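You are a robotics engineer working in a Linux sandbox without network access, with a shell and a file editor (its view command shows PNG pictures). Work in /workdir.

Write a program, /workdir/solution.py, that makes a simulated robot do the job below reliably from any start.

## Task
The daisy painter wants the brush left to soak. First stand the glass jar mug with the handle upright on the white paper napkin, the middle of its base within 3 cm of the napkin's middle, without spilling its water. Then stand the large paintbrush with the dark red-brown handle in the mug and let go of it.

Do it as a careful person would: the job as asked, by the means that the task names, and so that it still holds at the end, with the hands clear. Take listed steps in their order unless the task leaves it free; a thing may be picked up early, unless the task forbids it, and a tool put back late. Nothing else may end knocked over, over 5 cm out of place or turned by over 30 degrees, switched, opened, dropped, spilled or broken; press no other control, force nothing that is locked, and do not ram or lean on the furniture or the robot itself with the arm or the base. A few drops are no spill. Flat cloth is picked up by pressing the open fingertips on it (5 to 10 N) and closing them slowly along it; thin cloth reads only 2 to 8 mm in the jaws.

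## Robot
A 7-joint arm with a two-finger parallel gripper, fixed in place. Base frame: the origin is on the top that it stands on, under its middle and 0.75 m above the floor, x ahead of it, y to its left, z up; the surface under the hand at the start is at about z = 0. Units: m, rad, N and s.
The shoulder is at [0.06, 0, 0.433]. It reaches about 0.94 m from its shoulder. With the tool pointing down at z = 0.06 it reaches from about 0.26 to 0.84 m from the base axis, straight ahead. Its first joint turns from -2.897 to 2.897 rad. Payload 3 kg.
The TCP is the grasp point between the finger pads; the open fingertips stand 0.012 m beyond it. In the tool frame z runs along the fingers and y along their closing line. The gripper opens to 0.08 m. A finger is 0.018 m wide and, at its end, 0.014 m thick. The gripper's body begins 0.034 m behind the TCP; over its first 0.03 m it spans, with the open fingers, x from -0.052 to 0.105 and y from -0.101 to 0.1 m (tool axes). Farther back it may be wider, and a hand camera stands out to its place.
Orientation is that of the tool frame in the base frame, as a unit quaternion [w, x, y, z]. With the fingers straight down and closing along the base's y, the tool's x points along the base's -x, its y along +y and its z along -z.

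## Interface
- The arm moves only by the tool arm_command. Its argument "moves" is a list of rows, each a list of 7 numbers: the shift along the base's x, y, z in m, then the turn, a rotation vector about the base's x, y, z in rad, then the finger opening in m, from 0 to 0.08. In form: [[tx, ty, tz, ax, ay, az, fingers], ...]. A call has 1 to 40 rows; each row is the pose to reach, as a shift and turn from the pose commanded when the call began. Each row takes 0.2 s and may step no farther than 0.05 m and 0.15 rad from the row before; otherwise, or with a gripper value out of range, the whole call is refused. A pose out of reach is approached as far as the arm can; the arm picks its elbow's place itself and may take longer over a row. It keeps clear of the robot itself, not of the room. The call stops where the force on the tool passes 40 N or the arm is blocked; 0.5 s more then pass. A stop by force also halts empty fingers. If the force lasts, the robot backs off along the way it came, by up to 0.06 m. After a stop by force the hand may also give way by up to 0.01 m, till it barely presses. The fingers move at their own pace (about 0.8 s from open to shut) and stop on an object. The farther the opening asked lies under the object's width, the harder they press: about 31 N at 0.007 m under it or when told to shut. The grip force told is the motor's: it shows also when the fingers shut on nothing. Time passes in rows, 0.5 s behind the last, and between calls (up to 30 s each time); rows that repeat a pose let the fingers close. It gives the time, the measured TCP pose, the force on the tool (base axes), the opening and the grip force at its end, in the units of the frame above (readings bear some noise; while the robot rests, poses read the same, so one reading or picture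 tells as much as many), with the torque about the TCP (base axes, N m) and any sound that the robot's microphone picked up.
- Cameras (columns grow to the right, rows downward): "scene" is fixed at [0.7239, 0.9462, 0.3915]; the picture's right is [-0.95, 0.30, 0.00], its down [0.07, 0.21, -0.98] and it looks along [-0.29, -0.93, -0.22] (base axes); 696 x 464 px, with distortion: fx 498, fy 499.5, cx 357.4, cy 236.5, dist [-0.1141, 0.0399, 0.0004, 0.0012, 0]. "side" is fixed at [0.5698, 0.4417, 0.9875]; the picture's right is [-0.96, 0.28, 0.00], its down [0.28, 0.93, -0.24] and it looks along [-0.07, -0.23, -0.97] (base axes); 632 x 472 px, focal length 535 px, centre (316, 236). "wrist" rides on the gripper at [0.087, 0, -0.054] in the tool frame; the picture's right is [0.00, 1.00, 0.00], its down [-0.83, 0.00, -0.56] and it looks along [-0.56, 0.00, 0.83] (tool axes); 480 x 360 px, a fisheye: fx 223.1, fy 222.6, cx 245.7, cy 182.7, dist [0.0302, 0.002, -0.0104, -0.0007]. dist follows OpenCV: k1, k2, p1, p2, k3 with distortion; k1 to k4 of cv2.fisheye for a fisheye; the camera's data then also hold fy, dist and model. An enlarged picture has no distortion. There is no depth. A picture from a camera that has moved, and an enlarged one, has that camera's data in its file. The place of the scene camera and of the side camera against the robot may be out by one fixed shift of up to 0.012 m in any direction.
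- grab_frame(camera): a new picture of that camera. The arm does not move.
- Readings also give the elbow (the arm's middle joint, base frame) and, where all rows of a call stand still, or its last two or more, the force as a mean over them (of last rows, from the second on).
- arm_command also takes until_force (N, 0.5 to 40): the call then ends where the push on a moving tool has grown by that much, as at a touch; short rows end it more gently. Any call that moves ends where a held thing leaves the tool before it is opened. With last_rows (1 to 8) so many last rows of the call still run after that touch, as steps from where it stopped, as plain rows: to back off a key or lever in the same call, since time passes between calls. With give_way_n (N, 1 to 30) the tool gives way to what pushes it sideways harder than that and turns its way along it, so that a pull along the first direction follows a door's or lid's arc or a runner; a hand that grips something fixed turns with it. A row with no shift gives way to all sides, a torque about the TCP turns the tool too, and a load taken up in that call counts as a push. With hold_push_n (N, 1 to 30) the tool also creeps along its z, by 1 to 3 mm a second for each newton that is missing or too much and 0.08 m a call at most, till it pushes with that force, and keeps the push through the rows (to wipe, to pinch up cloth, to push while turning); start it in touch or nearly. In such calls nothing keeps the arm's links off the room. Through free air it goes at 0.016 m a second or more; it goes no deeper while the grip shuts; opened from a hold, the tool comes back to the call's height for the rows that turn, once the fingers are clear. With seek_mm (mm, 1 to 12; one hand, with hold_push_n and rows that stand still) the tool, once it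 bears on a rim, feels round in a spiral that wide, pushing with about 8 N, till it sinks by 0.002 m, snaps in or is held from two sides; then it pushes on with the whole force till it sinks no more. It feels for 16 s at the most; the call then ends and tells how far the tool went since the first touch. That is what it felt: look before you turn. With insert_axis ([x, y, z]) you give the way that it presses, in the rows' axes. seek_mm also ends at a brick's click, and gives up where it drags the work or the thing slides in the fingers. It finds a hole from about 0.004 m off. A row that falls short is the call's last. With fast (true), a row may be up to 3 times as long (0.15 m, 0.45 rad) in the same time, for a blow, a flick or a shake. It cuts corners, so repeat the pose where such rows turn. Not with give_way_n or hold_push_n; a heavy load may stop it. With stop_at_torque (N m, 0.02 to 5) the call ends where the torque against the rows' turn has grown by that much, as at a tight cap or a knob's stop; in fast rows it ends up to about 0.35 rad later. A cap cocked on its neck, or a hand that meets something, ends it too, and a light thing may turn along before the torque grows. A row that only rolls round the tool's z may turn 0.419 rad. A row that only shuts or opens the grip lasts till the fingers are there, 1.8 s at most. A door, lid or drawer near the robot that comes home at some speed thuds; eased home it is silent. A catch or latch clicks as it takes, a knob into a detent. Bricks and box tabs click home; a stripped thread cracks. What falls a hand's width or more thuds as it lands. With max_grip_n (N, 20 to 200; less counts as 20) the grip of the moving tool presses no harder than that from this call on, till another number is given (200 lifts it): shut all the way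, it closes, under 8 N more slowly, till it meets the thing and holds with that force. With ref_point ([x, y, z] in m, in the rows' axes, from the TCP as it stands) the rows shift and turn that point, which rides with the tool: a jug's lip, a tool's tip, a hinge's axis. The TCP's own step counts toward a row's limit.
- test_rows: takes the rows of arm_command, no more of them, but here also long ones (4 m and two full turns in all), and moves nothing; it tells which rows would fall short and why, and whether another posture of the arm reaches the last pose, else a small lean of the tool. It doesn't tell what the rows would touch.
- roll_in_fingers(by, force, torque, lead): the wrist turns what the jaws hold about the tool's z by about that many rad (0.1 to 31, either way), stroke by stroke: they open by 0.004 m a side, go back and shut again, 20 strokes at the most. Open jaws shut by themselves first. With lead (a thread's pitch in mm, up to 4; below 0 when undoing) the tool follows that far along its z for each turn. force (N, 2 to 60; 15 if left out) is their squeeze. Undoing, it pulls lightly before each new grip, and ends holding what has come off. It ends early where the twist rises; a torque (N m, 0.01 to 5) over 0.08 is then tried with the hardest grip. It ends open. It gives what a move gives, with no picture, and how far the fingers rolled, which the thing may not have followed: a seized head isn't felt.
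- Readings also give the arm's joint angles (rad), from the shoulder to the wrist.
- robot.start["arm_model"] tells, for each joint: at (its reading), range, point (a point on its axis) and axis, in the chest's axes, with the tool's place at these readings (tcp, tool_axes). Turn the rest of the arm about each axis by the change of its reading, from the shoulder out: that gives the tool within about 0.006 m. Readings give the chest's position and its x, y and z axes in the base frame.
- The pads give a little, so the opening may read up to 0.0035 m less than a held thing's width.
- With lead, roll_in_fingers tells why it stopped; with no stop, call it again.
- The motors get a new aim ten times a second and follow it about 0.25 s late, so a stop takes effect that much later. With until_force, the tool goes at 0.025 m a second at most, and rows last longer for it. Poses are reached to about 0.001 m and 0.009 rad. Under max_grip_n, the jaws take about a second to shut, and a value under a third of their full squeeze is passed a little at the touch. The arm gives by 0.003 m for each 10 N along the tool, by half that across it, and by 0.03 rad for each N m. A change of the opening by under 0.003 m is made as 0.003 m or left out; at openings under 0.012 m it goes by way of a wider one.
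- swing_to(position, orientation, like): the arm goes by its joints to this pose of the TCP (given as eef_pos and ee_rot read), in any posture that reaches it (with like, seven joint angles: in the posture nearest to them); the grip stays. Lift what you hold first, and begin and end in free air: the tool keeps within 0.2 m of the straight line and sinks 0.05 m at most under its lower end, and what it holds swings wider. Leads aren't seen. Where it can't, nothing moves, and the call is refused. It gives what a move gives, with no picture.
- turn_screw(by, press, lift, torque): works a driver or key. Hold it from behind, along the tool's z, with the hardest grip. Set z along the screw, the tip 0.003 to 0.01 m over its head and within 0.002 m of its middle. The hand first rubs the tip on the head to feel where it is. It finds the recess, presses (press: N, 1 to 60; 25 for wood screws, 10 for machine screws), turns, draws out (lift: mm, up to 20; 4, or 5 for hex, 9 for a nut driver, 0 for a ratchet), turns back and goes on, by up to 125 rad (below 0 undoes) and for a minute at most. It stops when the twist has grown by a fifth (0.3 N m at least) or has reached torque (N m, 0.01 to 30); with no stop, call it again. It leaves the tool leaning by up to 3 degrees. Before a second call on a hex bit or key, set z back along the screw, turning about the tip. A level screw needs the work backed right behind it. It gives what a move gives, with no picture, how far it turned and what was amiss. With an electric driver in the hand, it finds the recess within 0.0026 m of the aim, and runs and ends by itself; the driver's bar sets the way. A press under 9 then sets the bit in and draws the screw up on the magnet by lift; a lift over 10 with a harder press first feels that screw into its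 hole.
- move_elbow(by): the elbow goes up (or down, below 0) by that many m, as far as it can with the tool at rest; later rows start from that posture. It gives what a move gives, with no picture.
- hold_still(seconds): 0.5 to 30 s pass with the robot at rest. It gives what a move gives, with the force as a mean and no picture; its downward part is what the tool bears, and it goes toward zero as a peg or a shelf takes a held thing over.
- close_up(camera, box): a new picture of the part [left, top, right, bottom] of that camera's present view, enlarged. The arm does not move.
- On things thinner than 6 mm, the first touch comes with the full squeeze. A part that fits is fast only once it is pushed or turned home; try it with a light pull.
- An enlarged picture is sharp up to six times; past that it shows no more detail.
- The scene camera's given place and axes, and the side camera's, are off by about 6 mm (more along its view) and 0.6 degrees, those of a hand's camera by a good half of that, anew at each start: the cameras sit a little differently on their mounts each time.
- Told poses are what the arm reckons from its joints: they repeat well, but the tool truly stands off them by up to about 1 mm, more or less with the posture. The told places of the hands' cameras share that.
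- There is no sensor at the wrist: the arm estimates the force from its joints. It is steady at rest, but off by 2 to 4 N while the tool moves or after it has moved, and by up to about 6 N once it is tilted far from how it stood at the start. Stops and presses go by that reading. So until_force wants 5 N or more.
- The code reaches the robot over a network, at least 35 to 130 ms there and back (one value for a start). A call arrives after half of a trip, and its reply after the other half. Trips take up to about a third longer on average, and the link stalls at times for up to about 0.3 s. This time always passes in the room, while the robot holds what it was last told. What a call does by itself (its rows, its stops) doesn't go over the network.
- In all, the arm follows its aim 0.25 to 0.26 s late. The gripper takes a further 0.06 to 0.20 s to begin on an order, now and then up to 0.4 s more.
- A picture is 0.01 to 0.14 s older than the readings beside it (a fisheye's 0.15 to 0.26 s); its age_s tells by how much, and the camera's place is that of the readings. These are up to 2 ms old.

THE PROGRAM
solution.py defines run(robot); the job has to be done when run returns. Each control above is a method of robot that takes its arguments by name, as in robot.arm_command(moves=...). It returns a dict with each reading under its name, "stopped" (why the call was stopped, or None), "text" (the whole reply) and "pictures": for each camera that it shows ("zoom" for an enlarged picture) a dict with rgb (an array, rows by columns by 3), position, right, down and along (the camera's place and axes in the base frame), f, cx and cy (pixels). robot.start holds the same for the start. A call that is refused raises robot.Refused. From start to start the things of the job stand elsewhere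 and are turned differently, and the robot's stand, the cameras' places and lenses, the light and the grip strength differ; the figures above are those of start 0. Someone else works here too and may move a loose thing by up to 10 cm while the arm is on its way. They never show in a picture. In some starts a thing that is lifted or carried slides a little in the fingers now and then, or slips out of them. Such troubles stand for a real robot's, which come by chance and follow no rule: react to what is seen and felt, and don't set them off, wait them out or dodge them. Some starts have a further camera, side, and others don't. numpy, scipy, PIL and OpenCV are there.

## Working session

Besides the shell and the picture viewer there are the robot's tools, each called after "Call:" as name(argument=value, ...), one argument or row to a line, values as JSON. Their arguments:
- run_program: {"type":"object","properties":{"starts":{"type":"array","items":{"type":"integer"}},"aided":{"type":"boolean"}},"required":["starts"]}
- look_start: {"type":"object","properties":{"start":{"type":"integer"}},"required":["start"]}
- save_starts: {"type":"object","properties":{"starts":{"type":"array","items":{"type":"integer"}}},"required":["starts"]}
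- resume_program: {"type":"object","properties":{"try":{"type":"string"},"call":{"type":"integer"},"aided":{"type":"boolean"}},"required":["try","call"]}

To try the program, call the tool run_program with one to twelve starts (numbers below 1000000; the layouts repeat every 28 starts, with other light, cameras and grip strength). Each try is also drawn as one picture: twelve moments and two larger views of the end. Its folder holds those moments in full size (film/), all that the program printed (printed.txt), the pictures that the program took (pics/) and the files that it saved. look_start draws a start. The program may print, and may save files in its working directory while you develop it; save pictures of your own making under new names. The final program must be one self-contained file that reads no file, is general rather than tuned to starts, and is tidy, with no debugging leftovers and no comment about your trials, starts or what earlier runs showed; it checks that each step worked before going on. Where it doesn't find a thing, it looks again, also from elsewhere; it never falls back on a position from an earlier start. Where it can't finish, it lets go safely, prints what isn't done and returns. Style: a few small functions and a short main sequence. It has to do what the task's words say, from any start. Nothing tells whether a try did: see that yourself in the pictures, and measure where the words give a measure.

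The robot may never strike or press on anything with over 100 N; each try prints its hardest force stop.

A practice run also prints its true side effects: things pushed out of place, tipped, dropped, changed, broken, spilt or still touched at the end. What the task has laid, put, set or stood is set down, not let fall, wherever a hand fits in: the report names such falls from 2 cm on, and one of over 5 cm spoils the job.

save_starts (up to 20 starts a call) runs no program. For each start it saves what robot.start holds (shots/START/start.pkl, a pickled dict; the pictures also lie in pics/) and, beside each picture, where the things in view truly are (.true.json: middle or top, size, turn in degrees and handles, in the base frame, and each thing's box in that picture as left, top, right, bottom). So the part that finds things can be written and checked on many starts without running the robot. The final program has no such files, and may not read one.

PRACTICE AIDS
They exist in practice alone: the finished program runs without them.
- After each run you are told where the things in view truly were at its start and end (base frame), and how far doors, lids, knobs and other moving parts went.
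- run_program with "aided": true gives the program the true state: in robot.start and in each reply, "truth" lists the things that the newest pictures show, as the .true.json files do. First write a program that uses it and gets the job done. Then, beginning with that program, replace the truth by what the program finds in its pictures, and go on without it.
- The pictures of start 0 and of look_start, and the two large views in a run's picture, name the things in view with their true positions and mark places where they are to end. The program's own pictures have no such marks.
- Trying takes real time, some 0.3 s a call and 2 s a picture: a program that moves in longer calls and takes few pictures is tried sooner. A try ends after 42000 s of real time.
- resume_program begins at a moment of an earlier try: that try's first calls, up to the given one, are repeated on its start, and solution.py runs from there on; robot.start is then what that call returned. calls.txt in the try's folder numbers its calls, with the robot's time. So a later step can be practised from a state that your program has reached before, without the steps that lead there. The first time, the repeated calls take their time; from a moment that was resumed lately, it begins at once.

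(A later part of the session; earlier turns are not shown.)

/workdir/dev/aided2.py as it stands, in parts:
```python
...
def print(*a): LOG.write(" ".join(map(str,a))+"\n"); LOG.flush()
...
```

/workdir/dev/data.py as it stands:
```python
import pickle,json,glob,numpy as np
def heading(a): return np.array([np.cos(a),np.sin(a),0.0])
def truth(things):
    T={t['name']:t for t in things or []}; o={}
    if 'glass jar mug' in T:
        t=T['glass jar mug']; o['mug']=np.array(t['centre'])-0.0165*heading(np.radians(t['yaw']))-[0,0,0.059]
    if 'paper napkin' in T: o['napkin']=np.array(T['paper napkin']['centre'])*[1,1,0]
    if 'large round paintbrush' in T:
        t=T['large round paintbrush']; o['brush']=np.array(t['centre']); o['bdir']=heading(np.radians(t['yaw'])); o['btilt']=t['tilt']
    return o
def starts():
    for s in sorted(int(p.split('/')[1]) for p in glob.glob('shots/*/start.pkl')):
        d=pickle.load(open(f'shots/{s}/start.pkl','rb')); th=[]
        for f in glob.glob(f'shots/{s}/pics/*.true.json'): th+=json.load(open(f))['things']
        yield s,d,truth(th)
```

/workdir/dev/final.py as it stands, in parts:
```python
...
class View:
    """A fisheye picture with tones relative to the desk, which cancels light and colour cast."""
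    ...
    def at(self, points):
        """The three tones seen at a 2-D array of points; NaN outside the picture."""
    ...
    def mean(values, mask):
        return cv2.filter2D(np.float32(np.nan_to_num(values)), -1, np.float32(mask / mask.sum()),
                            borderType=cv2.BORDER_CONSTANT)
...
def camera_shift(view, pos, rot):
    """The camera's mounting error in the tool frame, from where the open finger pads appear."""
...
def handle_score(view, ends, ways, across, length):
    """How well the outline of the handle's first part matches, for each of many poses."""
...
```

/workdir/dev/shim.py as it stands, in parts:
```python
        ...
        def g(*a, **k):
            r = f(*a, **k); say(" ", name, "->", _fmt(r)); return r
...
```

```bash
cd /workdir && cat dev/show.py dev/t1.py dev/logs.py dev/inhand.py
```

```text
import sys,pickle,cv2,numpy as np,glob
run=sys.argv[1]; run=sorted(glob.glob('runs/*'))[int(run)] if run.startswith('-') else glob.glob(f'runs/{run}*')[0]
L=pickle.load(open(run+'/log.pkl','rb'))
cols=int(sys.argv[2]); ims=[]
for key in sys.argv[3:]:
    tag,_,z=key.partition(':')
    for r in L:
        if r['tag']==tag:
            im=(r['zoom'] if z else r['cam'])['rgb'][:,:,::-1].copy()
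            s=min(480/im.shape[0],560/im.shape[1]); im=cv2.resize(im,None,fx=s,fy=s,interpolation=cv2.INTER_CUBIC)
            c=np.zeros((480,560,3),np.uint8); c[:im.shape[0],:im.shape[1]]=im[:480,:560]
            cv2.putText(c,key,(5,20),0,0.7,(0,255,255),2); ims.append(c)
while len(ims)%cols: ims.append(ims[0]*0)
cv2.imwrite('dev/m.png',np.vstack([np.hstack(ims[i:i+cols]) for i in range(0,len(ims),cols)]))
import sys; sys.path.insert(0,'dev')
from data import truth,pickle,glob
from final import *
np.set_printoptions(linewidth=250,precision=2,suppress=True)
res={}; rng=np.random.default_rng(1)
for run_ in sorted(glob.glob('runs/010*')):
    L=pickle.load(open(run_+'/log.pkl','rb')); T={}
    sh=np.median([camera_shift(View(r['cam']),r['pos'],Rotation.from_matrix(r['rot'])) for r in L[:7]],0)
    for r in L[::-1]: T.update(truth(r['truth']))
    for r in L:
        T.update(truth(r['truth'])); v=View(r['cam']); v.position+=r['rot']@sh; tag=r['tag']; add=lambda *a: res.setdefault(tag,[]).append(a)
        d=T['bdir']; e=T['brush']-0.115*d; n=np.cross(UP,d); R=r['rot']
        if tag=='mug':
            p=(rim_foot(v,T['mug'])-T['mug'])*1e3; add(p@R[:,0],p@R[:,1],p[2])
        if tag=='brush':
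            s,m,l=find_handle(v,0.26); p,w=brush_pose(v,m,l); add(s,(p-e)@d*1e3,(p-e)@n*1e3,w@d,*[bare_desk(v,p+0.072*w,w,k*n) for k in (1,-1)])
        if tag in('brushlow','brushlow2'):
            s,p,w=fit_handle(v,e+rng.normal(size=3)*0.003*LEVEL,d,0.09); a=0.017 if tag=='brushlow' else 0.072; add(s,(p-e)@d*1e3,(p+a*w-e)@n*1e3)
        if tag in('held0','aim') and r['width']<0.012:
            s,p,w=fit_handle(v,r['pos']+R@[0.072,0,0.007],-R[:,0],0.045); add(s,*(R.T@(p-r['pos'])*1e3)[:2])
        if tag in('back','back2','placed'):
            rise = np.linspace(0.015, 0.08, 20)[:, None]
            lines = [T['mug']*LEVEL + RIM_HEIGHT * UP + 0.022 * way + rise * (UP + lean * way) for way in map(heading, np.arange(72) * np.pi / 36) for lean in (0.2, 0.3, 0.4, 0.5)]
            add(dark_red(v, np.array(lines)).mean(axis=1).max())
for k,A in res.items(): print(k); print(np.array(A,float).T)
import sys; sys.path.insert(0,'dev')
from data import truth,pickle,glob
from see import *
def shift_of(L):
    A=[]
    for r in L:
        if r['width']>0.079 and r['cam'].get('model')=='fisheye':
            (_,a),(_,b)=pad_corners(View(r['cam']),r['pos'],r['rot']); C=r['rot'].T@(r['cam']['position']-r['pos'])
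            A.append([0.009,0,0.0024]-0.0982/(b-a)[1]*((a+b)/2-C)-C)
    return np.median(A[:7],0)
def views(tags,pat='010*'):
    for run in sorted(glob.glob('runs/'+pat)):
        L=pickle.load(open(run+'/log.pkl','rb')); sh=shift_of(L); T={}
        for r in L[::-1]: T.update(truth(r['truth']))
        for r in L:
            T.update(truth(r['truth']))
            if r['tag'] in tags: yield run[5:].replace('start',''),r,View(r['cam'],r['rot']@sh),dict(T)
import sys; sys.path.insert(0,'dev')
from data import *
for run in sorted(glob.glob(f'runs/{sys.argv[1]}*')):
    L=pickle.load(open(run+'/log.pkl','rb')); out=[]
    for r in L:
        T={t['name']:t for t in r['truth'] or []}
        if r['tag'] in('held0','held','tilt','aim','in') and 'large round paintbrush' in T and r['width']>0.003:
            t=T['large round paintbrush']; p=r['rot'].T@(t['centre']-r['pos'])*1000
            out.append(f"{r['tag']}({p[0]:.0f},{p[2]:.1f},w{r['width']*1000:.1f})")
    ff=[l.split()[-1] for l in open(run+'/trace.txt') if l.startswith('grip 0.0 ')]
    print(run[9:],' '.join(out),ff)
```

```bash
cd /workdir && cut -c1-170 runs/011_start16/trace.txt | grep -v "^  find_\(napkin\|handle\)" | sed -n 20,200p
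```

```text
  32.1 mv n7 [0.26, 0.2899, 0.1131] F [-1.9, -0.8, -1.3] w 0.08 ff 0.1  
  33.5 mv n2 [0.2596, 0.2903, 0.1133] F [-2.4, 0.0, -0.5] w 0.0605 ff 30.5  
  grasp_mug -> True
  35.1 mv n5 [0.2597, 0.2902, 0.1372] F [-1.8, -0.6, -6.8] w 0.0605 ff 30.7  
  43.7 mv n40 [0.4935, 0.136, 0.1359] F [-3.3, 0.1, -8.2] w 0.0603 ff 30.8  
  45.9 mv n8 [0.5121, 0.1116, 0.1379] F [-3.2, 0.4, -5.6] w 0.0603 ff 29.8  
look 5 carry_mug r mug[0.502, 0.102, 0.076]-137.0 apkin[0.613, 0.041, 0.003] brush[0.347, 0.084, 0.005]43.0
  50.4 mv n19 [0.6142, 0.0397, 0.1367] F [-3.7, 0.9, -6.4] w 0.0603 ff 29.8  
  52.1 mv n6 [0.6146, 0.0401, 0.1203] F [-3.1, 1.2, -4.9] w 0.0603 ff 30.9 stopped in row 4: the force on the tool changed by as much as was asked; the commanded pose now
  53.2 mv n4 [0.6144, 0.04, 0.1203] F [-4.8, 0.4, -4.3] w 0.0603 ff 29.8 stopped in row 2: the force on the tool changed by as much as was asked; the commanded pose now l
  54.4 mv n2 [0.6144, 0.0399, 0.1203] F [-3.5, -0.3, -1.5] w 0.08 ff 0.0  
  55.6 mv n3 [0.6146, 0.0395, 0.1607] F [-3.1, -0.6, -3.2] w 0.08 ff 0.1  
  56.7 mv n2 [0.6146, 0.0394, 0.1605] F [-3.2, -0.6, -3.2] w 0.08 ff 0.0  
  58.3 mv n5 [0.6142, 0.0393, 0.2602] F [0.7, -2.1, -2.6] w 0.08 ff 0.1  
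  61.1 mv n11 [0.6108, 0.0985, 0.26] F [-0.5, -0.6, -0.4] w 0.08 ff 0.2  
look 6 locate r mug[0.604, 0.03, 0.059]-137.0 apkin[0.675, -0.012, 0.007] brush[0.347, 0.084, 0.005]43.0
  find_mug -> (0.852, [0.616, 0.0403, 0.0])
  stands_on_paper -> False
  63.2 mv n7 [0.6165, 0.0404, 0.2599] F [-1.2, 1.2, -0.5] w 0.08 ff 0.1  
  64.8 mv n5 [0.6159, 0.0405, 0.1545] F [-2.6, 0.8, 0.2] w 0.08 ff 0.1  
look 7 grasp_mug r mug[0.604, 0.03, 0.059]-137.0 apkin[0.675, -0.012, 0.007] brush[0.347, 0.084, 0.005]43.0
  rim_foot -> [0.616, 0.0253, 0.012]
  grasp_mug -> False
  66.6 mv n5 [0.6158, 0.0399, 0.2607] F [-2.3, -1.5, -1.0] w 0.08 ff 0.0  
  68.6 mv n7 [0.612, 0.0999, 0.2595] F [-1.5, 0.1, 0.3] w 0.08 ff 0.0  
look 8 locate r mug[0.604, 0.03, 0.059]-137.0 apkin[0.675, -0.012, 0.007] brush[0.347, 0.084, 0.005]43.0
  find_mug -> (0.856, [0.616, 0.0402, 0.0])
  stands_on_paper -> False
  70.7 mv n7 [0.6164, 0.0402, 0.2607] F [-0.6, 0.1, -1.3] w 0.08 ff 0.0  
  72.3 mv n5 [0.6162, 0.0404, 0.1546] F [-2.7, -1.1, -0.4] w 0.08 ff 0.0  
look 9 grasp_mug r mug[0.604, 0.03, 0.059]-137.0 apkin[0.675, -0.012, 0.007] brush[0.347, 0.084, 0.005]43.0
  rim_foot -> [0.6165, 0.0257, 0.012]
  grasp_mug -> False
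  74.1 mv n5 [0.6161, 0.0402, 0.2595] F [-2.0, 1.1, -1.9] w 0.08 ff 0.1  
  76.2 mv n7 [0.6123, 0.099, 0.2603] F [-1.6, -1.7, -1.9] w 0.08 ff 0.1  
look 10 locate r mug[0.604, 0.03, 0.059]-137.0 apkin[0.675, -0.012, 0.007] brush[0.347, 0.084, 0.005]43.0
  find_mug -> (0.861, [0.6158, 0.0396, 0.0])
  stands_on_paper -> False
  78.3 mv n7 [0.6157, 0.0401, 0.2604] F [-1.0, 1.0, -0.7] w 0.08 ff 0.1  
  79.9 mv n5 [0.6158, 0.039, 0.1549] F [-2.8, 0.6, 0.0] w 0.08 ff 0.0  
look 11 grasp_mug r mug[0.604, 0.03, 0.059]-137.0 apkin[0.675, -0.012, 0.007] brush[0.347, 0.084, 0.005]43.0
  rim_foot -> [0.6158, 0.0256, 0.012]
  grasp_mug -> False
  81.7 mv n5 [0.6159, 0.0398, 0.2604] F [-1.3, -1.1, -1.3] w 0.08 ff 0.1  
  83.7 mv n7 [0.6122, 0.0984, 0.26] F [-2.2, -1.3, -0.1] w 0.08 ff 0.2  
look 12 locate r mug[0.604, 0.03, 0.059]-137.0 apkin[0.675, -0.012, 0.007] brush[0.347, 0.084, 0.005]43.0
  find_mug -> (0.853, [0.6149, 0.0409, 0.0])
  stands_on_paper -> False
  85.9 mv n7 [0.6152, 0.0412, 0.2601] F [-0.9, 0.3, -1.1] w 0.08 ff 0.1  
  87.5 mv n5 [0.6143, 0.0406, 0.1546] F [-2.3, 1.9, -2.1] w 0.08 ff 0.0  
look 13 grasp_mug r mug[0.604, 0.03, 0.059]-137.0 apkin[0.675, -0.012, 0.007] brush[0.347, 0.084, 0.005]43.0
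  rim_foot -> [0.6179, 0.0334, 0.006]
  88.9 mv n3 [0.6167, 0.0378, 0.1545] F [-3.7, -2.1, -0.6] w 0.08 ff 0.1  
  91.2 mv n6 [0.6166, 0.0366, 0.1161] F [-0.9, -0.7, -0.4] w 0.08 ff 0.1  
  92.6 mv n2 [0.6161, 0.0365, 0.116] F [-1.9, -0.4, 0.4] w 0.0612 ff 31.1  
  grasp_mug -> True
  94.2 mv n5 [0.6164, 0.0368, 0.1375] F [-3.8, 0.8, -6.7] w 0.0612 ff 31.0  
  98.5 mv n18 [0.4894, 0.0314, 0.1363] F [-1.7, -1.2, -6.5] w 0.0607 ff 29.9  
look 14 carry_mug r mug[0.477, 0.026, 0.078]-139.0 apkin[0.675, -0.012, 0.007] brush[0.347, 0.084, 0.005]43.0
  104.6 mv n27 [0.6794, -0.0132, 0.137] F [-1.2, 0.7, -6.9] w 0.0607 ff 30.6  
  106.4 mv n6 [0.6795, -0.0133, 0.1184] F [-1.2, 1.3, -4.6] w 0.0607 ff 30.2 stopped in row 4: the force on the tool changed by as much as was asked; the commanded pose n
  107.5 mv n4 [0.6799, -0.0138, 0.1178] F [-1.8, 0.4, -6.4] w 0.0607 ff 29.9 stopped in row 2: the force on the tool changed by as much as was asked; the commanded pose n
  108.9 mv n2 [0.6793, -0.0132, 0.1179] F [-3.3, 0.7, 0.2] w 0.0798 ff 0.1  
  110.3 mv n4 [0.6794, -0.0135, 0.1578] F [-3.5, -0.3, -3.2] w 0.0798 ff 0.1  
  111.3 mv n2 [0.6794, -0.0133, 0.1576] F [-3.5, -0.4, -3.3] w 0.0798 ff 0.1  
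  112.9 mv n5 [0.6794, -0.0133, 0.2604] F [-2.6, 1.3, -0.6] w 0.0798 ff 0.1  
  114.9 mv n7 [0.6807, 0.0462, 0.2598] F [-1.0, 1.4, -2.0] w 0.0798 ff 0.1  
look 15 locate r mug[0.667, -0.021, 0.06]-139.0 apkin[0.745, -0.045, 0.007] brush[0.347, 0.084, 0.005]43.0
  find_mug -> (0.824, [0.6785, -0.0099, 0.0])
  stands_on_paper -> False
  117.1 mv n7 [0.679, -0.0097, 0.2604] F [-3.5, 0.4, -1.4] w 0.0798 ff 0.0  
  118.7 mv n5 [0.6782, -0.0102, 0.1543] F [-1.1, 0.7, -1.9] w 0.0798 ff 0.2  
look 16 grasp_mug r mug[0.667, -0.021, 0.06]-139.0 apkin[0.745, -0.045, 0.007] brush[0.347, 0.084, 0.005]43.0
  rim_foot -> [0.6785, -0.0194, 0.0]
  120.2 mv n3 [0.6788, -0.0149, 0.1547] F [-3.2, -0.1, 0.3] w 0.0798 ff 0.1  
  122.8 mv n7 [0.6784, -0.0144, 0.1099] F [-2.0, -1.1, 0.3] w 0.0798 ff 0.1  
  124.2 mv n2 [0.6785, -0.0143, 0.1107] F [-3.6, 0.6, 1.0] w 0.0614 ff 30.7  
  grasp_mug -> True
  126.0 mv n6 [0.6783, -0.0145, 0.1361] F [-2.7, 0.9, -8.4] w 0.0614 ff 31.5  
  130.2 mv n18 [0.5549, -0.0109, 0.1371] F [-1.5, -1.7, -5.1] w 0.0614 ff 30.8  
look 17 carry_mug r mug[0.543, -0.017, 0.086]-140.0 apkin[0.745, -0.046, 0.007] brush[0.347, 0.084, 0.005]43.0
  136.5 mv n28 [0.7512, -0.0435, 0.1365] F [-3.1, -1.0, -7.3] w 0.0614 ff 31.0  
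  138.6 mv n6 [0.7525, -0.0441, 0.1146] F [-2.4, -1.4, -3.8] w 0.0614 ff 31.2 stopped in row 5: the force on the tool changed by as much as was asked; the commanded pose 
  139.8 mv n2 [0.7517, -0.0444, 0.1131] F [-0.8, 1.1, -1.0] w 0.08 ff 0.0  
  141.2 mv n4 [0.7515, -0.0447, 0.1537] F [-2.8, 0.7, -0.6] w 0.08 ff 0.1  
  142.2 mv n2 [0.7516, -0.0445, 0.1536] F [-2.8, 0.7, -0.5] w 0.08 ff 0.0  
  143.8 mv n5 [0.752, -0.044, 0.26] F [-1.6, 0.6, -2.4] w 0.08 ff 0.1  
  145.8 mv n7 [0.7554, 0.0139, 0.2599] F [-1.3, 0.6, -0.5] w 0.08 ff 0.0  
look 18 locate r mug[0.739, -0.049, 0.063]-140.0 apkin[0.745, -0.046, 0.003] brush[0.347, 0.084, 0.005]43.0
  find_mug -> (0.945, [0.7517, -0.0378, 0.0])
  stands_on_paper -> True
  stand_mug_on_napkin -> [0.7517, -0.0378, 0.0]
  147.9 mv n7 [0.7545, 0.0149, 0.4384] F [-3.1, -1.0, -0.6] w 0.08 ff 0.1  
  150.5 mv n10 [0.4804, 0.0589, 0.4374] F [-0.7, -2.1, 0.0] w 0.08 ff 0.0  
look 19 guesses r mug[0.739, -0.049, 0.063]-140.0 apkin[0.745, -0.046, 0.003] brush[0.347, 0.084, 0.005]43.0
  153.8 mv n6 [0.3536, 0.1246, 0.4367] F [-0.7, -1.3, -0.2] w 0.08 ff 0.1  
  155.8 mv n7 [0.3543, 0.1254, 0.2578] F [-1.3, -0.4, -0.9] w 0.08 ff 0.0  
look 20 locate r mug[0.739, -0.049, 0.063]-140.0 apkin[0.745, -0.046, 0.003] brush[0.347, 0.084, 0.005]43.0
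  fit_handle -> (0.833, [0.2629, 0.0057, 0.005], [0.7425, 0.6698, 0.0])
  fit_handle -> (0.613, [0.3851, 0.1208, 0.005], [-0.7167, -0.6973, 0.0])
  brush_pose -> ([0.2629, 0.0057, 0.005], [0.7425, 0.6698, 0.0])
  bare_desk -> True
  bare_desk -> False
  158.1 mv n2 [0.3542, 0.1254, 0.2579] F [-1.3, -0.4, -0.9] w 0.0184 ff 0.2  
  161.5 mv n14 [0.3688, 0.0233, 0.2604] F [-1.8, 0.5, -0.7] w 0.0184 ff 0.0  
  163.5 mv n7 [0.3694, 0.0227, 0.0996] F [-1.6, 1.1, -1.0] w 0.0184 ff 0.1  
  165.1 mv n5 [0.2755, 0.0171, 0.0425] F [-3.5, 0.9, -1.9] w 0.0184 ff 0.0  
look 21 hover r mug[0.739, -0.049, 0.063]-140.0 apkin[0.745, -0.046, 0.003] brush[0.347, 0.084, 0.005]43.0
  fit_handle -> (0.608, [0.2604, 0.0047, 0.005], [0.7388, 0.6739, 0.0])
  hover -> [0.273, 0.0162, 0.0]
  166.6 mv n4 [0.2699, 0.0202, 0.0342] F [-0.9, -0.4, -0.1] w 0.0184 ff 0.2  
  169.2 mv n5 [0.2697, 0.0194, 0.0139] F [-1.8, 0.4, -1.4] w 0.0184 ff 0.2 stopped in row 5: the force on the tool changed by as much as was asked; the commanded pose now
  170.4 mv n2 [0.2697, 0.0194, 0.0139] F [-1.7, 0.5, -1.1] w 0.0057 ff 31.0  
  172.1 mv n5 [0.2547, 0.0352, 0.014] F [0.0, -0.7, -1.2] w 0.0057 ff 30.8  
  173.2 mv n2 [0.2547, 0.0352, 0.0139] F [0.0, -0.7, -1.2] w 0.0177 ff 0.1  
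  174.4 mv n3 [0.2551, 0.0359, 0.0454] F [-1.8, -0.5, -2.8] w 0.0177 ff 0.2  
  176.2 mv n6 [0.3663, 0.0516, 0.1001] F [-0.6, -1.2, -3.2] w 0.0177 ff 0.0  
  178.1 mv n6 [0.3661, 0.0513, 0.2602] F [-2.1, 1.9, -0.7] w 0.0177 ff 0.1  
  181.4 mv n14 [0.3525, 0.1289, 0.2597] F [-1.3, 1.2, -0.2] w 0.0177 ff 0.1  
look 22 locate r mug[0.739, -0.049, 0.063]-140.0 apkin[0.745, -0.046, 0.003] brush[0.33, 0.102, 0.005]42.0
  fit_handle -> (0.733, [0.2466, 0.0267, 0.005], [0.7499, 0.6616, 0.0])
  fit_handle -> (0.599, [0.3692, 0.139, 0.005], [-0.7252, -0.6885, 0.0])
  brush_pose -> ([0.2466, 0.0267, 0.005], [0.7499, 0.6616, 0.0])
  bare_desk -> True
  bare_desk -> True
  183.1 mv n2 [0.3525, 0.1288, 0.2597] F [-1.3, 1.1, -0.2] w 0.0177 ff 0.1  
  186.7 mv n15 [0.3596, 0.0889, 0.26] F [-3.4, 0.7, -1.5] w 0.0177 ff 0.0  
  188.7 mv n7 [0.3586, 0.0891, 0.1001] F [0.5, 1.0, -0.9] w 0.0177 ff 0.1  
  190.3 mv n5 [0.3008, 0.0741, 0.0421] F [-2.0, 0.3, -1.7] w 0.0177 ff 0.1  
look 23 hover r mug[0.739, -0.049, 0.063]-140.0 apkin[0.745, -0.046, 0.003] brush[0.33, 0.102, 0.005]42.0
  fit_handle -> (0.784, [0.2435, 0.0252, 0.005], [0.748, 0.6637, 0.0])
  hover -> [0.2973, 0.073, 0.0]
  191.9 mv n3 [0.2972, 0.073, 0.0337] F [-2.2, 0.0, 0.5] w 0.0177 ff 0.0  
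  193.8 mv n5 [0.2969, 0.0727, 0.0131] F [-3.8, 1.6, 0.1] w 0.0177 ff 0.0 stopped in row 5: the force on the tool changed by as much as was asked; the commanded pose now 
  195.2 mv n2 [0.2969, 0.0727, 0.0131] F [-3.8, 1.8, -1.4] w 0.0083 ff 31.1  
look 24 grasp_brush r mug[0.739, -0.049, 0.063]-140.0 apkin[0.745, -0.046, 0.003] brush[0.33, 0.102, 0.005]42.0
  fit_handle -> (0.829, [0.2434, 0.0248, 0.0061], [0.7452, 0.6669, 0.0])
  grasp_brush -> ([0.2434, 0.0248, 0.0061], [0.7499, 0.6616, 0.0])
  197.3 mv n7 [0.2965, 0.0729, 0.0629] F [-1.8, 1.0, -1.2] w 0.0085 ff 30.8  
  198.7 mv n4 [0.3598, 0.0882, 0.0998] F [-1.7, 0.7, -0.4] w 0.0085 ff 30.7  
  200.7 mv n7 [0.3595, 0.0884, 0.2605] F [-0.7, -0.8, -1.7] w 0.0085 ff 30.9  
  205.3 mv n20 [0.8035, 0.0087, 0.2602] F [-1.8, -1.4, 0.3] w 0.0083 ff 31.2  
  207.7 mv n9 [0.8037, 0.0094, 0.3597] F [-0.6, -3.1, -0.4] w 0.0083 ff 31.0  
look 25 mug_in_place r mug[0.739, -0.049, 0.063]-140.0 apkin[0.745, -0.046, 0.003] brush[0.79, 0.025, 0.317]132.0
  find_mug -> (0.840, [0.7483, -0.0391, 0.0])
  210.7 mv n11 [0.7612, -0.0481, 0.3042] F [0.5, -4.0, 1.9] w 0.0083 ff 31.4  
look 26 brush_in_place r mug[0.739, -0.049, 0.063]-140.0 apkin[0.745, -0.046, 0.003] brush[0.772, -0.06, 0.26]-47.0
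  fit_handle -> (0.003, [0.7731, -0.0635, 0.376], [-0.1034, 0.1342, -0.9855])
  217.0 mv n11 [0.7524, -0.0388, 0.171] F [2.1, -2.0, 2.2] w 0.0083 ff 30.9  
  219.0 mv n7 [0.7671, -0.0548, 0.1658] F [-0.1, -2.7, 2.3] w 0.0083 ff 31.4  
  221.0 mv n2 [0.7671, -0.0548, 0.1656] F [-0.1, -2.7, 2.4] w 0.0501 ff 0.2  
  222.6 mv n5 [0.7142, 0.0026, 0.2138] F [0.0, -3.3, 1.2] w 0.0501 ff 0.0  
  insert_brush -> True
  224.7 mv n7 [0.7148, 0.0028, 0.34] F [1.6, -2.8, -0.6] w 0.0501 ff 0.0  
look 27 stand_brush_in_mug r mug[0.733, -0.043, 0.062]-141.0 apkin[0.745, -0.046, 0.003] brush[0.777, -0.064, 0.1]-54.0
  handle_in_mug -> False
  227.9 mv n13 [0.6048, 0.0294, 0.3398] F [-0.9, -0.4, 0.9] w 0.0501 ff 0.1  
look 28 stand_brush_in_mug r mug[0.733, -0.043, 0.062]-141.0 apkin[0.745, -0.046, 0.003] brush[0.777, -0.064, 0.1]-54.0
  handle_in_mug -> False
  stand_brush_in_mug -> False
  229.9 mv n6 [0.7544, 0.0209, 0.3398] F [-0.6, 3.4, -1.3] w 0.0501 ff 0.1  
  231.5 mv n5 [0.7553, 0.0218, 0.2585] F [-1.2, 0.6, -1.4] w 0.0501 ff 0.0  
look 29 locate r mug[0.733, -0.043, 0.062]-141.0 apkin[0.745, -0.046, 0.003] brush[0.777, -0.064, 0.1]-54.0
  find_mug -> (0.705, [0.744, -0.0325, 0.0])
  stands_on_paper -> False
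  233.6 mv n7 [0.7443, -0.0327, 0.2595] F [-1.1, -0.3, -0.3] w 0.0501 ff 0.0  
  235.2 mv n5 [0.7459, -0.0279, 0.1644] F [-8.2, 7.5, 15.6] w 0.0501 ff 0.0  
  grasp_mug -> False
  236.8 mv n5 [0.7435, -0.0322, 0.2509] F [-4.4, 0.6, -2.3] w 0.0501 ff 0.1  
look 30 locate r mug[0.733, -0.043, 0.062]-141.0 apkin[0.745, -0.046, 0.003] brush[0.816, -0.062, 0.005]-77.0
  find_mug -> (0.706, [0.7434, -0.026, 0.0])
  238.1 mv n3 [0.7429, -0.0324, 0.2595] F [-0.1, 0.5, -1.0] w 0.0501 ff 0.1  
  240.1 mv n7 [0.746, 0.0326, 0.2608] F [-1.7, 0.0, -0.6] w 0.0501 ff 0.0  
  241.3 mv n3 [0.7456, 0.034, 0.2573] F [-1.7, -0.8, 0.5] w 0.0501 ff 0.0  
look 31 locate r mug[0.733, -0.043, 0.062]-141.0 apkin[0.745, -0.046, 0.003] brush[0.816, -0.062, 0.005]-77.0
  find_mug -> (0.948, [0.7456, -0.0338, 0.0])
  stands_on_paper -> True
  stand_mug_on_napkin -> [0.7456, -0.0338, 0.0]
  244.8 mv n14 [0.3426, 0.1526, 0.2597] F [-0.6, -0.8, -1.6] w 0.0501 ff 0.0  
look 32 locate r mug[0.733, -0.043, 0.062]-141.0 apkin[0.745, -0.046, 0.003] brush[0.816, -0.062, 0.005]-77.0
  247.3 mv n7 [0.342, 0.1521, 0.4377] F [0.7, -0.8, -1.2] w 0.0501 ff 0.0  
```

```bash
cd /workdir && cat > dev/sh2.py <<'E'
import sys,pickle,cv2,numpy as np,glob
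cols=int(sys.argv[1]); ims=[]; cache={}
for key in sys.argv[2:]:
    run,_,idx=key.partition(':')
    run=glob.glob(f'runs/{run}')[0]
    L=cache.setdefault(run,pickle.load(open(run+'/log.pkl','rb')))
    for i in idx.split(','):
        r=L[int(i)]; im=r['cam']['rgb'][:,:,::-1].copy()
        cv2.putText(im,f"{run[5:]} {i} {r['tag']}",(5,15),0,0.5,(0,255,255),1); ims.append(im)
while len(ims)%cols: ims.append(ims[0]*0)
cv2.imwrite('dev/m.png',np.vstack([np.hstack(ims[i:i+cols]) for i in range(0,len(ims),cols)]))
E
python3 dev/sh2.py 3 011_start16:24,25,26 011_start15:14,15,16 011_start16:4,5,7
```

```text
(no output)
```

View /workdir/dev/m.png

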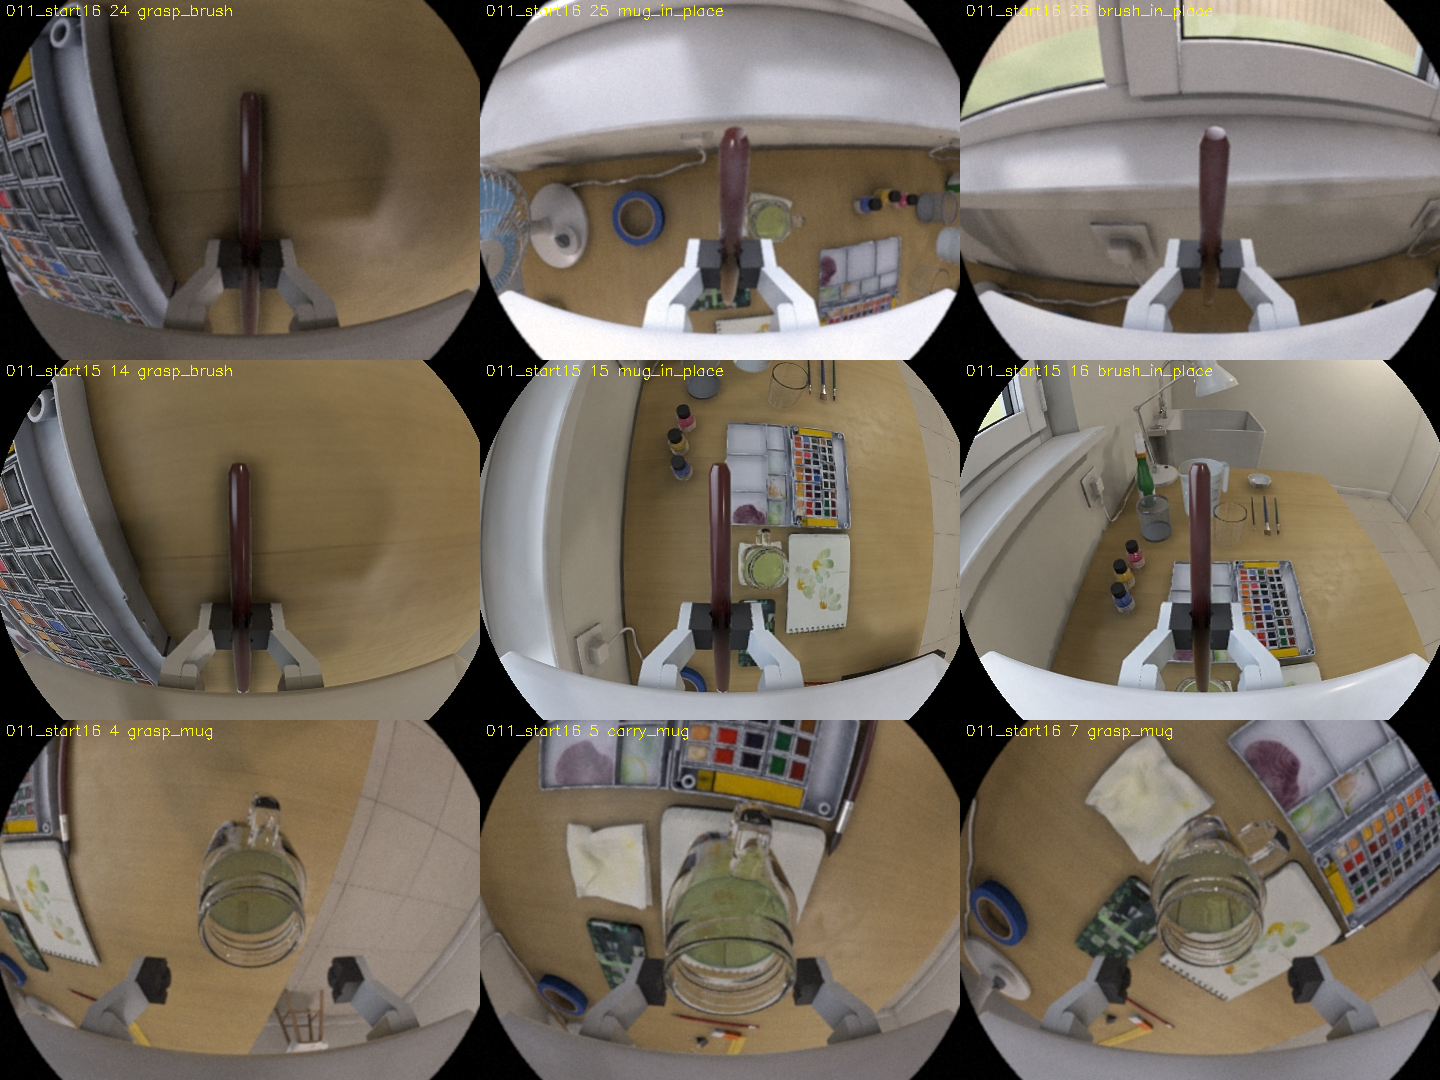

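```bash
cd /workdir && cat > dev/t2.py <<'E'
import sys,time; sys.path.insert(0,'dev')
from data import pickle,glob
from final import *
np.set_printoptions(linewidth=250,precision=3,suppress=True)
def inhand(view,pos,rot):
    x,y,z=rot.as_matrix().T
    tilt,reach,side=(g.reshape(-1,1) for g in np.meshgrid(np.arange(-0.4,0.8,0.025),np.arange(0.056,0.085,0.0015),np.arange(-3,4)*0.0006))
    ways=np.sin(tilt)*z-np.cos(tilt)*x
    ends=pos+0.007*z+side*y-reach*ways
    s=handle_score(view,ends,ways,y,0.045); i=np.argsort(s)[-5:]
    return s.max(),tilt[i].mean(),reach[i].mean()*1e3,side[i].mean()*1e3
for run_ in sorted(glob.glob('runs/01[01]*')):
    L=pickle.load(open(run_+'/log.pkl','rb'))
    sh=np.median([camera_shift(View(r['cam']),r['pos'],Rotation.from_matrix(r['rot'])) for r in L if r['width']>0.079][:7],0)
    for r in L:
        T={t['name']:t for t in r['truth'] or []}
        if r['tag'] in('held0','aim','grasp_brush','mug_in_place','brush_in_place') and 0.003<r['width']<0.012 and 'large round paintbrush' in T:
            v=View(r['cam']); v.position+=r['rot']@sh; t0=time.time()
            p=r['rot'].T@(T['large round paintbrush']['centre']-r['pos'])*1e3
            print(run_[5:],r['tag'][:6],np.array(inhand(v,r['pos'],Rotation.from_matrix(r['rot']))),'true tilt %.3f reach %.1f'%(np.arctan2(p[2]-7,-p[0]),115-np.hypot(p[2]-7,p[0])),'%.1fs'%(time.time()-t0))
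E
python3 dev/t2.py
```

```text
010_start10 held0 [ 0.859 -0.28  72.5   -0.6  ] true tilt 0.005 reach 72.6 0.2s
010_start10 aim [ 0.731 -0.285 71.    -0.84 ] true tilt -0.007 reach 72.7 0.2s
010_start12 held0 [ 0.889 -0.12  72.5   -0.24 ] true tilt 0.007 reach 72.7 0.2s
010_start12 held0 [ 0.904 -0.17  72.5    0.24 ] true tilt 0.024 reach 72.4 0.2s
010_start12 aim [ 0.827 -0.365 71.3    0.   ] true tilt 0.042 reach 72.3 0.2s
010_start13 held0 [ 0.8   -0.265 73.1   -0.36 ] true tilt 0.024 reach 72.7 0.2s
010_start13 held0 [ 0.818 -0.25  71.    -0.6  ] true tilt 0.027 reach 71.3 0.2s
010_start13 aim [ 0.739 -0.25  69.5    0.   ] true tilt 0.035 reach 71.7 0.2s
010_start14 held0 [ 0.824 -0.15  71.6   -1.08 ] true tilt -0.006 reach 71.7 0.2s
010_start14 aim [ 0.633 -0.27  68.9   -0.48 ] true tilt 0.001 reach 72.1 0.2s
010_start21 held0 [ 0.888 -0.175 72.5    1.2  ] true tilt 0.034 reach 73.0 0.2s
010_start21 aim [ 0.784 -0.28  71.9    1.44 ] true tilt 0.016 reach 73.9 0.2s
010_start27 held0 [ 0.834 -0.15  70.4   -1.2  ] true tilt 0.014 reach 71.9 0.2s
010_start27 aim [ 0.686 -0.365 66.8   -0.6  ] true tilt 0.028 reach 71.7 0.2s
010_start6 held0 [ 0.919 -0.2   72.5    0.6  ] true tilt 0.040 reach 72.8 0.2s
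010_start6 held0 [ 0.916 -0.225 71.     1.2  ] true tilt 0.028 reach 71.7 0.2s
010_start6 held0 [ 0.915 -0.2   71.     1.2  ] true tilt 0.029 reach 72.6 0.2s
010_start6 aim [ 0.801 -0.25  71.     0.6  ] true tilt 0.040 reach 72.1 0.2s
010_start7 held0 [ 0.839 -0.225 71.    -0.6  ] true tilt 0.019 reach 71.7 0.2s
010_start7 aim [ 0.742 -0.2   69.5   -0.6  ] true tilt 0.014 reach 72.8 0.2s
010_start8 held0 [ 0.905 -0.295 71.6   -0.6  ] true tilt 0.022 reach 71.8 0.2s
010_start8 held0 [ 0.895 -0.15  71.    -0.6  ] true tilt 0.007 reach 71.8 0.2s
010_start8 held0 [ 0.909 -0.175 72.5    0.6  ] true tilt 0.021 reach 73.5 0.2s
010_start9 held0 [ 0.906 -0.15  72.5    0.6  ] true tilt 0.030 reach 72.9 0.2s
010_start9 aim [ 0.701 -0.2   69.8    0.6  ] true tilt 0.043 reach 72.7 0.2s
011_start15 grasp_ [ 0.903 -0.225 71.3   -0.48 ] true tilt 0.007 reach 72.4 0.2s
011_start15 mug_in [ 0.678 -0.2   71.     0.   ] true tilt -0.004 reach 72.4 0.2s
011_start15 brush_ [ 0.814 -0.285 70.1    0.   ] true tilt 0.016 reach 72.5 0.2s
011_start16 grasp_ [ 0.881 -0.25  71.    -0.6  ] true tilt -0.065 reach 70.2 0.2s
011_start16 mug_in [ 0.618  0.57  57.8   -0.6  ] true tilt 0.280 reach 69.9 0.2s
011_start16 brush_ [ 0.579  0.595 56.6   -0.36 ] true tilt 0.285 reach 70.4 0.2s
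011_start17 grasp_ [ 0.887 -0.135 71.     0.48 ] true tilt 0.007 reach 72.0 0.2s
011_start17 mug_in [ 0.653  0.51  58.1    0.36 ] true tilt -0.002 reach 71.9 0.2s
011_start17 brush_ [ 0.791 -0.3   69.5    0.6  ] true tilt 0.015 reach 71.8 0.2s
011_start36 grasp_ [ 0.899 -0.15  71.     0.   ] true tilt 0.007 reach 70.7 0.2s
011_start36 grasp_ [ 0.909 -0.25  71.    -0.6  ] true tilt 0.005 reach 71.5 0.3s
011_start36 mug_in [ 0.649  0.02  56.9    0.   ] true tilt 0.029 reach 71.7 0.2s
011_start36 brush_ [ 0.798 -0.225 69.5    0.   ] true tilt 0.031 reach 72.1 0.2s
```

```bash
cd /workdir && cat > dev/t3.py <<'E'
import sys,time; sys.path.insert(0,'dev')
from data import pickle,glob
from final import *
S=[]
for run_ in sorted(glob.glob('runs/01[01]*')):
    L=pickle.load(open(run_+'/log.pkl','rb'))
    sh=np.median([camera_shift(View(r['cam']),r['pos'],Rotation.from_matrix(r['rot'])) for r in L if r['width']>0.079][:7],0)
    for r in L:
        T={t['name']:t for t in r['truth'] or []}
        if r['tag'] in('held0','aim','grasp_brush','mug_in_place','brush_in_place') and 0.003<r['width']<0.012 and 'large round paintbrush' in T:
            r['sh']=sh; r['run']=run_[5:]; r['p']=r['rot'].T@(T['large round paintbrush']['centre']-r['pos'])*1e3; S.append(r)
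pickle.dump(S,open('dev/held.pkl','wb'))
ims=[]
for r in S:
    if r['tag'] in('held0',): continue
    v=View(r['cam']); v.position+=r['rot']@r['sh']; v.tones=np.float32(r['cam']['rgb'])
    a,b=np.meshgrid(np.arange(0.085,0.01,-0.0002),np.arange(-0.012,0.012,0.0002),indexing='ij')
    P=r['pos']+np.dstack([a,b,0*a+0.007])@r['rot'].T
    im=np.nan_to_num(np.moveaxis(v.at(P),0,-1))[:,:,::-1].astype(np.uint8).copy()
    cv2.putText(im,r['run'][9:]+r['tag'][:4],(2,12),0,0.45,(0,255,255),1); ims.append(im)
while len(ims)%11: ims.append(ims[0]*0)
cv2.imwrite('dev/m.png',np.vstack([np.hstack(ims[i:i+11]) for i in range(0,len(ims),11)]))
E
python3 dev/t3.py
```

```text
(no output)
```

View /workdir/dev/m.png

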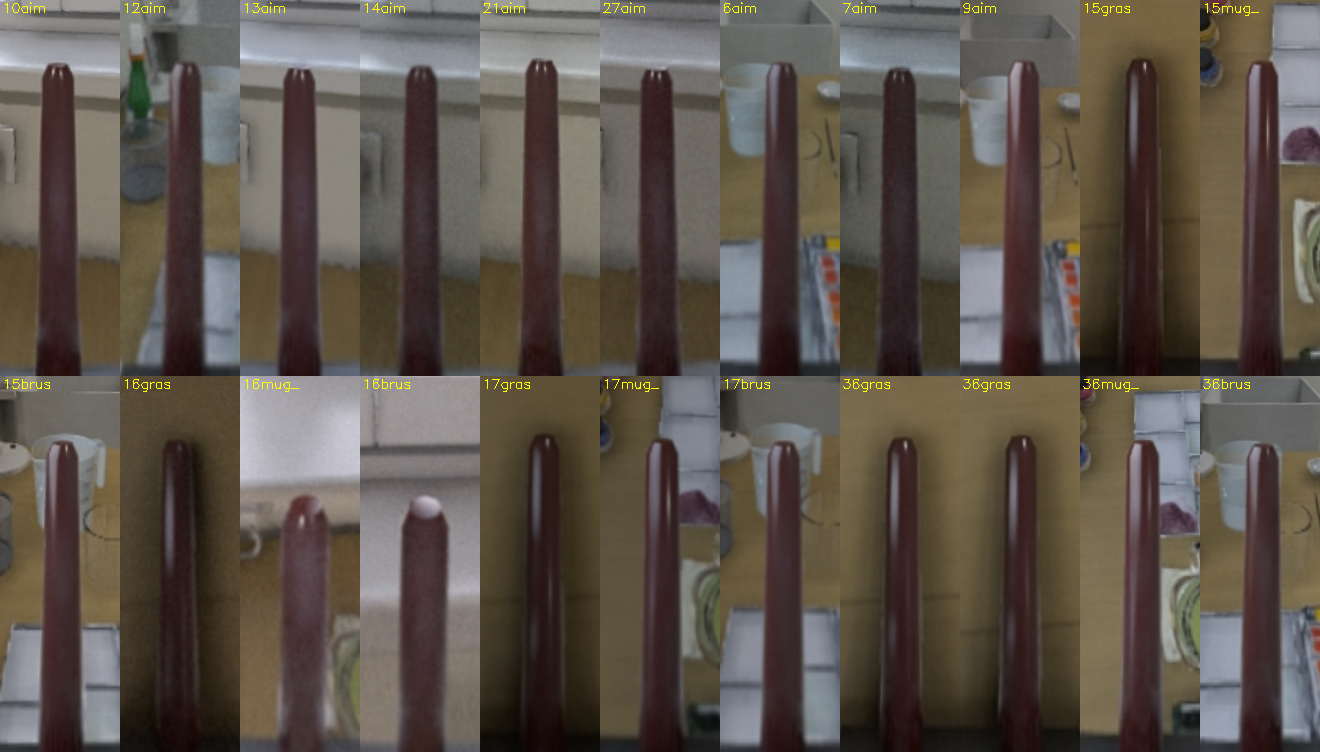

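```bash
cd /workdir && cat > dev/t4.py <<'E'
import sys,time; sys.path.insert(0,'dev')
import pickle
from final import *
np.set_printoptions(linewidth=250,precision=2,suppress=True)
S=pickle.load(open('dev/held.pkl','rb'))
def tilt_of(view,pos,rot,W,r0=0.0039,r1=0.0032,d=0.0003,cap=0.3):
    tilt,side=(g.reshape(-1,1) for g in np.meshgrid(np.arange(-0.4,0.8,0.02),np.arange(-10,11)*0.0002))
    along=np.linspace(0.022,0.06,40); radius=np.linspace(r0,r1,40)
    def tone(aside):
        return view.at(pos+np.dstack(np.broadcast_arrays(along*np.cos(tilt),side+aside,0.007-along*np.sin(tilt)))@rot.as_matrix().T)
    e=[np.nan_to_num(np.tensordot(W,tone(k*(radius-d))-tone(k*(radius+d)),1)).clip(-cap,cap).mean(axis=1) for k in(-1,1)]
    s=e[0]+e[1]
    return s.max()/2/cap,tilt[s.argmax(),0]
for W,d,cap in [([1,-0.5,0],0.0003,1),([1,-0.5,0],0.0005,1),([1,-.5,-0.5],0.0003,1),([0,0,-1],0.0003,1),([1,-1,-1],0.0003,1),([1,-1,-1],0.0002,1),([1,-1,-1],0.0004,1)]:
    A=[]
    for r in S:
        v=View(r['cam']); v.position+=r['rot']@r['sh']; p=r['p']
        s,t=tilt_of(v,r['pos'],Rotation.from_matrix(r['rot']),W,d=d,cap=cap)
        A.append((s,t-np.arctan2(p[2]-7,-p[0]),r['tag'] in('aim','brush_in_place'),r['tag']=='mug_in_place'))
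    A=np.array(A); a=A[:,2]>0; m=A[:,3]>0
    print(W,d,'aim',A[a,1],'smin %.2f'%A[a,0].min(),'mug',A[m,1],'ground sd %.3f mean %.3f'%(A[~a&~m,1].std(),A[~a&~m,1].mean()))
E
python3 dev/t4.py
```

```text
[1, -0.5, 0] 0.0003 aim [0.57 0.52 0.52 0.6  0.56 0.57 0.52 0.61 0.56 0.64 0.37 0.57 0.53] smin 0.18 mug [0.64 0.36 0.56 0.53] ground sd 0.048 mean 0.549
[1, -0.5, 0] 0.0005 aim [0.57 0.52 0.52 0.58 0.56 0.61 0.52 0.55 0.56 0.6  0.37 0.57 0.55] smin 0.25 mug [0.6  0.   0.56 0.53] ground sd 0.184 mean 0.480
[1, -0.5, -0.5] 0.0003 aim [ 0.03 -0.06  0.54  0.62  0.58  0.59  0.54  0.65  0.56 -0.02  0.37 -0.01  0.55] smin 0.35 mug [0.54 0.36 0.58 0.55] ground sd 0.045 mean 0.560
[0, 0, -1] 0.0003 aim [ 0.05 -0.08 -0.06  0.6   0.56  0.57  0.58  0.61  0.58 -0.02  0.37  0.01 -0.01] smin 0.41 mug [ 0.    0.36  0.6  -0.03] ground sd 0.043 mean 0.581
[1, -1, -1] 0.0003 aim [ 0.01 -0.08 -0.08  0.6  -0.02 -0.09 -0.1  -0.01 -0.08  0.    0.01  0.01 -0.05] smin 0.57 mug [ 0.    0.36 -0.02 -0.03] ground sd 0.289 mean 0.080
[1, -1, -1] 0.0002 aim [ 0.05 -0.08 -0.06  0.62  0.02  0.59  0.54  0.57  0.58  0.    0.37  0.61 -0.05] smin 0.39 mug [ 0.    0.36  0.6  -0.05] ground sd 0.051 mean 0.563
[1, -1, -1] 0.0004 aim [-0.01 -0.06 -0.1  -0.04 -0.04 -0.11 -0.1  -0.03 -0.04 -0.04 -0.01  0.01 -0.05] smin 0.73 mug [ 0.    0.36  0.   -0.07] ground sd 0.038 mean -0.111
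```

```bash
cd /workdir && cat > dev/t4.py <<'E'
import sys,time; sys.path.insert(0,'dev')
import pickle
from final import *
np.set_printoptions(linewidth=250,precision=2,suppress=True)
S=pickle.load(open('dev/held.pkl','rb'))
def width_of(view,pos,rot,W,d):
    along, aside = np.meshgrid(np.linspace(0.035, 0.052, 30), np.arange(-90, 91) * 0.0001)
    p=np.tensordot(W,view.at(pos + np.dstack([along, aside, 0*along + 0.007]) @ rot.as_matrix().T),1).mean(axis=1)
    slope=p[2*d:]-p[:-2*d]; n=len(slope)//2
    l,r=slope[:n-15].argmax(),slope[n+15:].argmin()+n+15
    return min(slope[l],-slope[r]),(r-l)*0.0001
for W,d in [([1,-0.5,0],3),([1,-1,0],3),([1,-.5,-0.5],3),([0,0,-1],3),([1,-1,-1],3),([1,-1,-1],5),([1,-.5,-.25],4),([1,0,-.25],4)]:
    A=[]
    for r in S:
        v=View(r['cam']); v.position+=r['rot']@r['sh']; p=r['p']
        s,w=width_of(v,r['pos'],Rotation.from_matrix(r['rot']),W,d)
        A.append((s,w*1e3,r['tag'] in('aim','brush_in_place'),r['tag']=='mug_in_place'))
    A=np.array(A); a=A[:,2]>0; m=A[:,3]>0
    print(W,d,'aim',A[a,1],'smin %.2f'%A[a,0].min(),'mug',A[m,1],'ground sd %.3f mean %.3f'%(A[~a&~m,1].std(),A[~a&~m,1].mean()))
E
python3 dev/t4.py
```

```text
[1, -0.5, 0] 3 aim [6.9 6.5 6.6 6.5 6.7 6.5 6.4 6.8 6.7 6.8 8.7 6.8 6.8] smin 0.14 mug [6.7 8.6 6.7 6.7] ground sd 0.161 mean 6.367
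[1, -1, 0] 3 aim [6.9 6.5 6.6 6.5 6.7 6.5 6.6 6.8 6.8 6.8 8.7 6.9 6.8] smin 0.14 mug [6.6 9.5 6.7 6.7] ground sd 0.319 mean 6.519
[1, -0.5, -0.5] 3 aim [7.1 6.6 6.8 6.8 7.1 6.7 6.7 6.9 6.7 6.9 8.9 6.9 6.9] smin 0.32 mug [6.9 8.4 6.9 6.8] ground sd 0.167 mean 6.467
[0, 0, -1] 3 aim [7.1 6.7 7.  6.8 7.2 6.9 6.8 7.  6.8 6.9 9.  7.  7. ] smin 0.30 mug [6.9 8.3 7.  6.9] ground sd 0.506 mean 6.390
[1, -1, -1] 3 aim [7.1 6.6 6.8 6.8 7.1 6.7 6.7 7.  6.8 7.  8.9 6.9 6.9] smin 0.50 mug [6.9 8.4 6.9 6.9] ground sd 0.167 mean 6.471
[1, -1, -1] 5 aim [7.1 6.6 7.  6.9 7.  6.8 6.6 7.  6.9 6.9 9.  7.  7. ] smin 0.75 mug [6.9 8.5 6.9 6.9] ground sd 0.132 mean 6.467
[1, -0.5, -0.25] 4 aim [7.  6.5 6.8 6.7 7.  6.8 6.6 6.9 6.8 6.9 8.9 6.9 6.9] smin 0.31 mug [6.8 8.6 6.9 6.8] ground sd 0.150 mean 6.448
[1, 0, -0.25] 4 aim [7.1 6.5 6.8 6.7 7.  6.8 6.5 6.9 6.8 6.8 8.9 6.9 6.9] smin 0.25 mug [6.8 8.3 6.9 6.8] ground sd 0.493 mean 6.305
```

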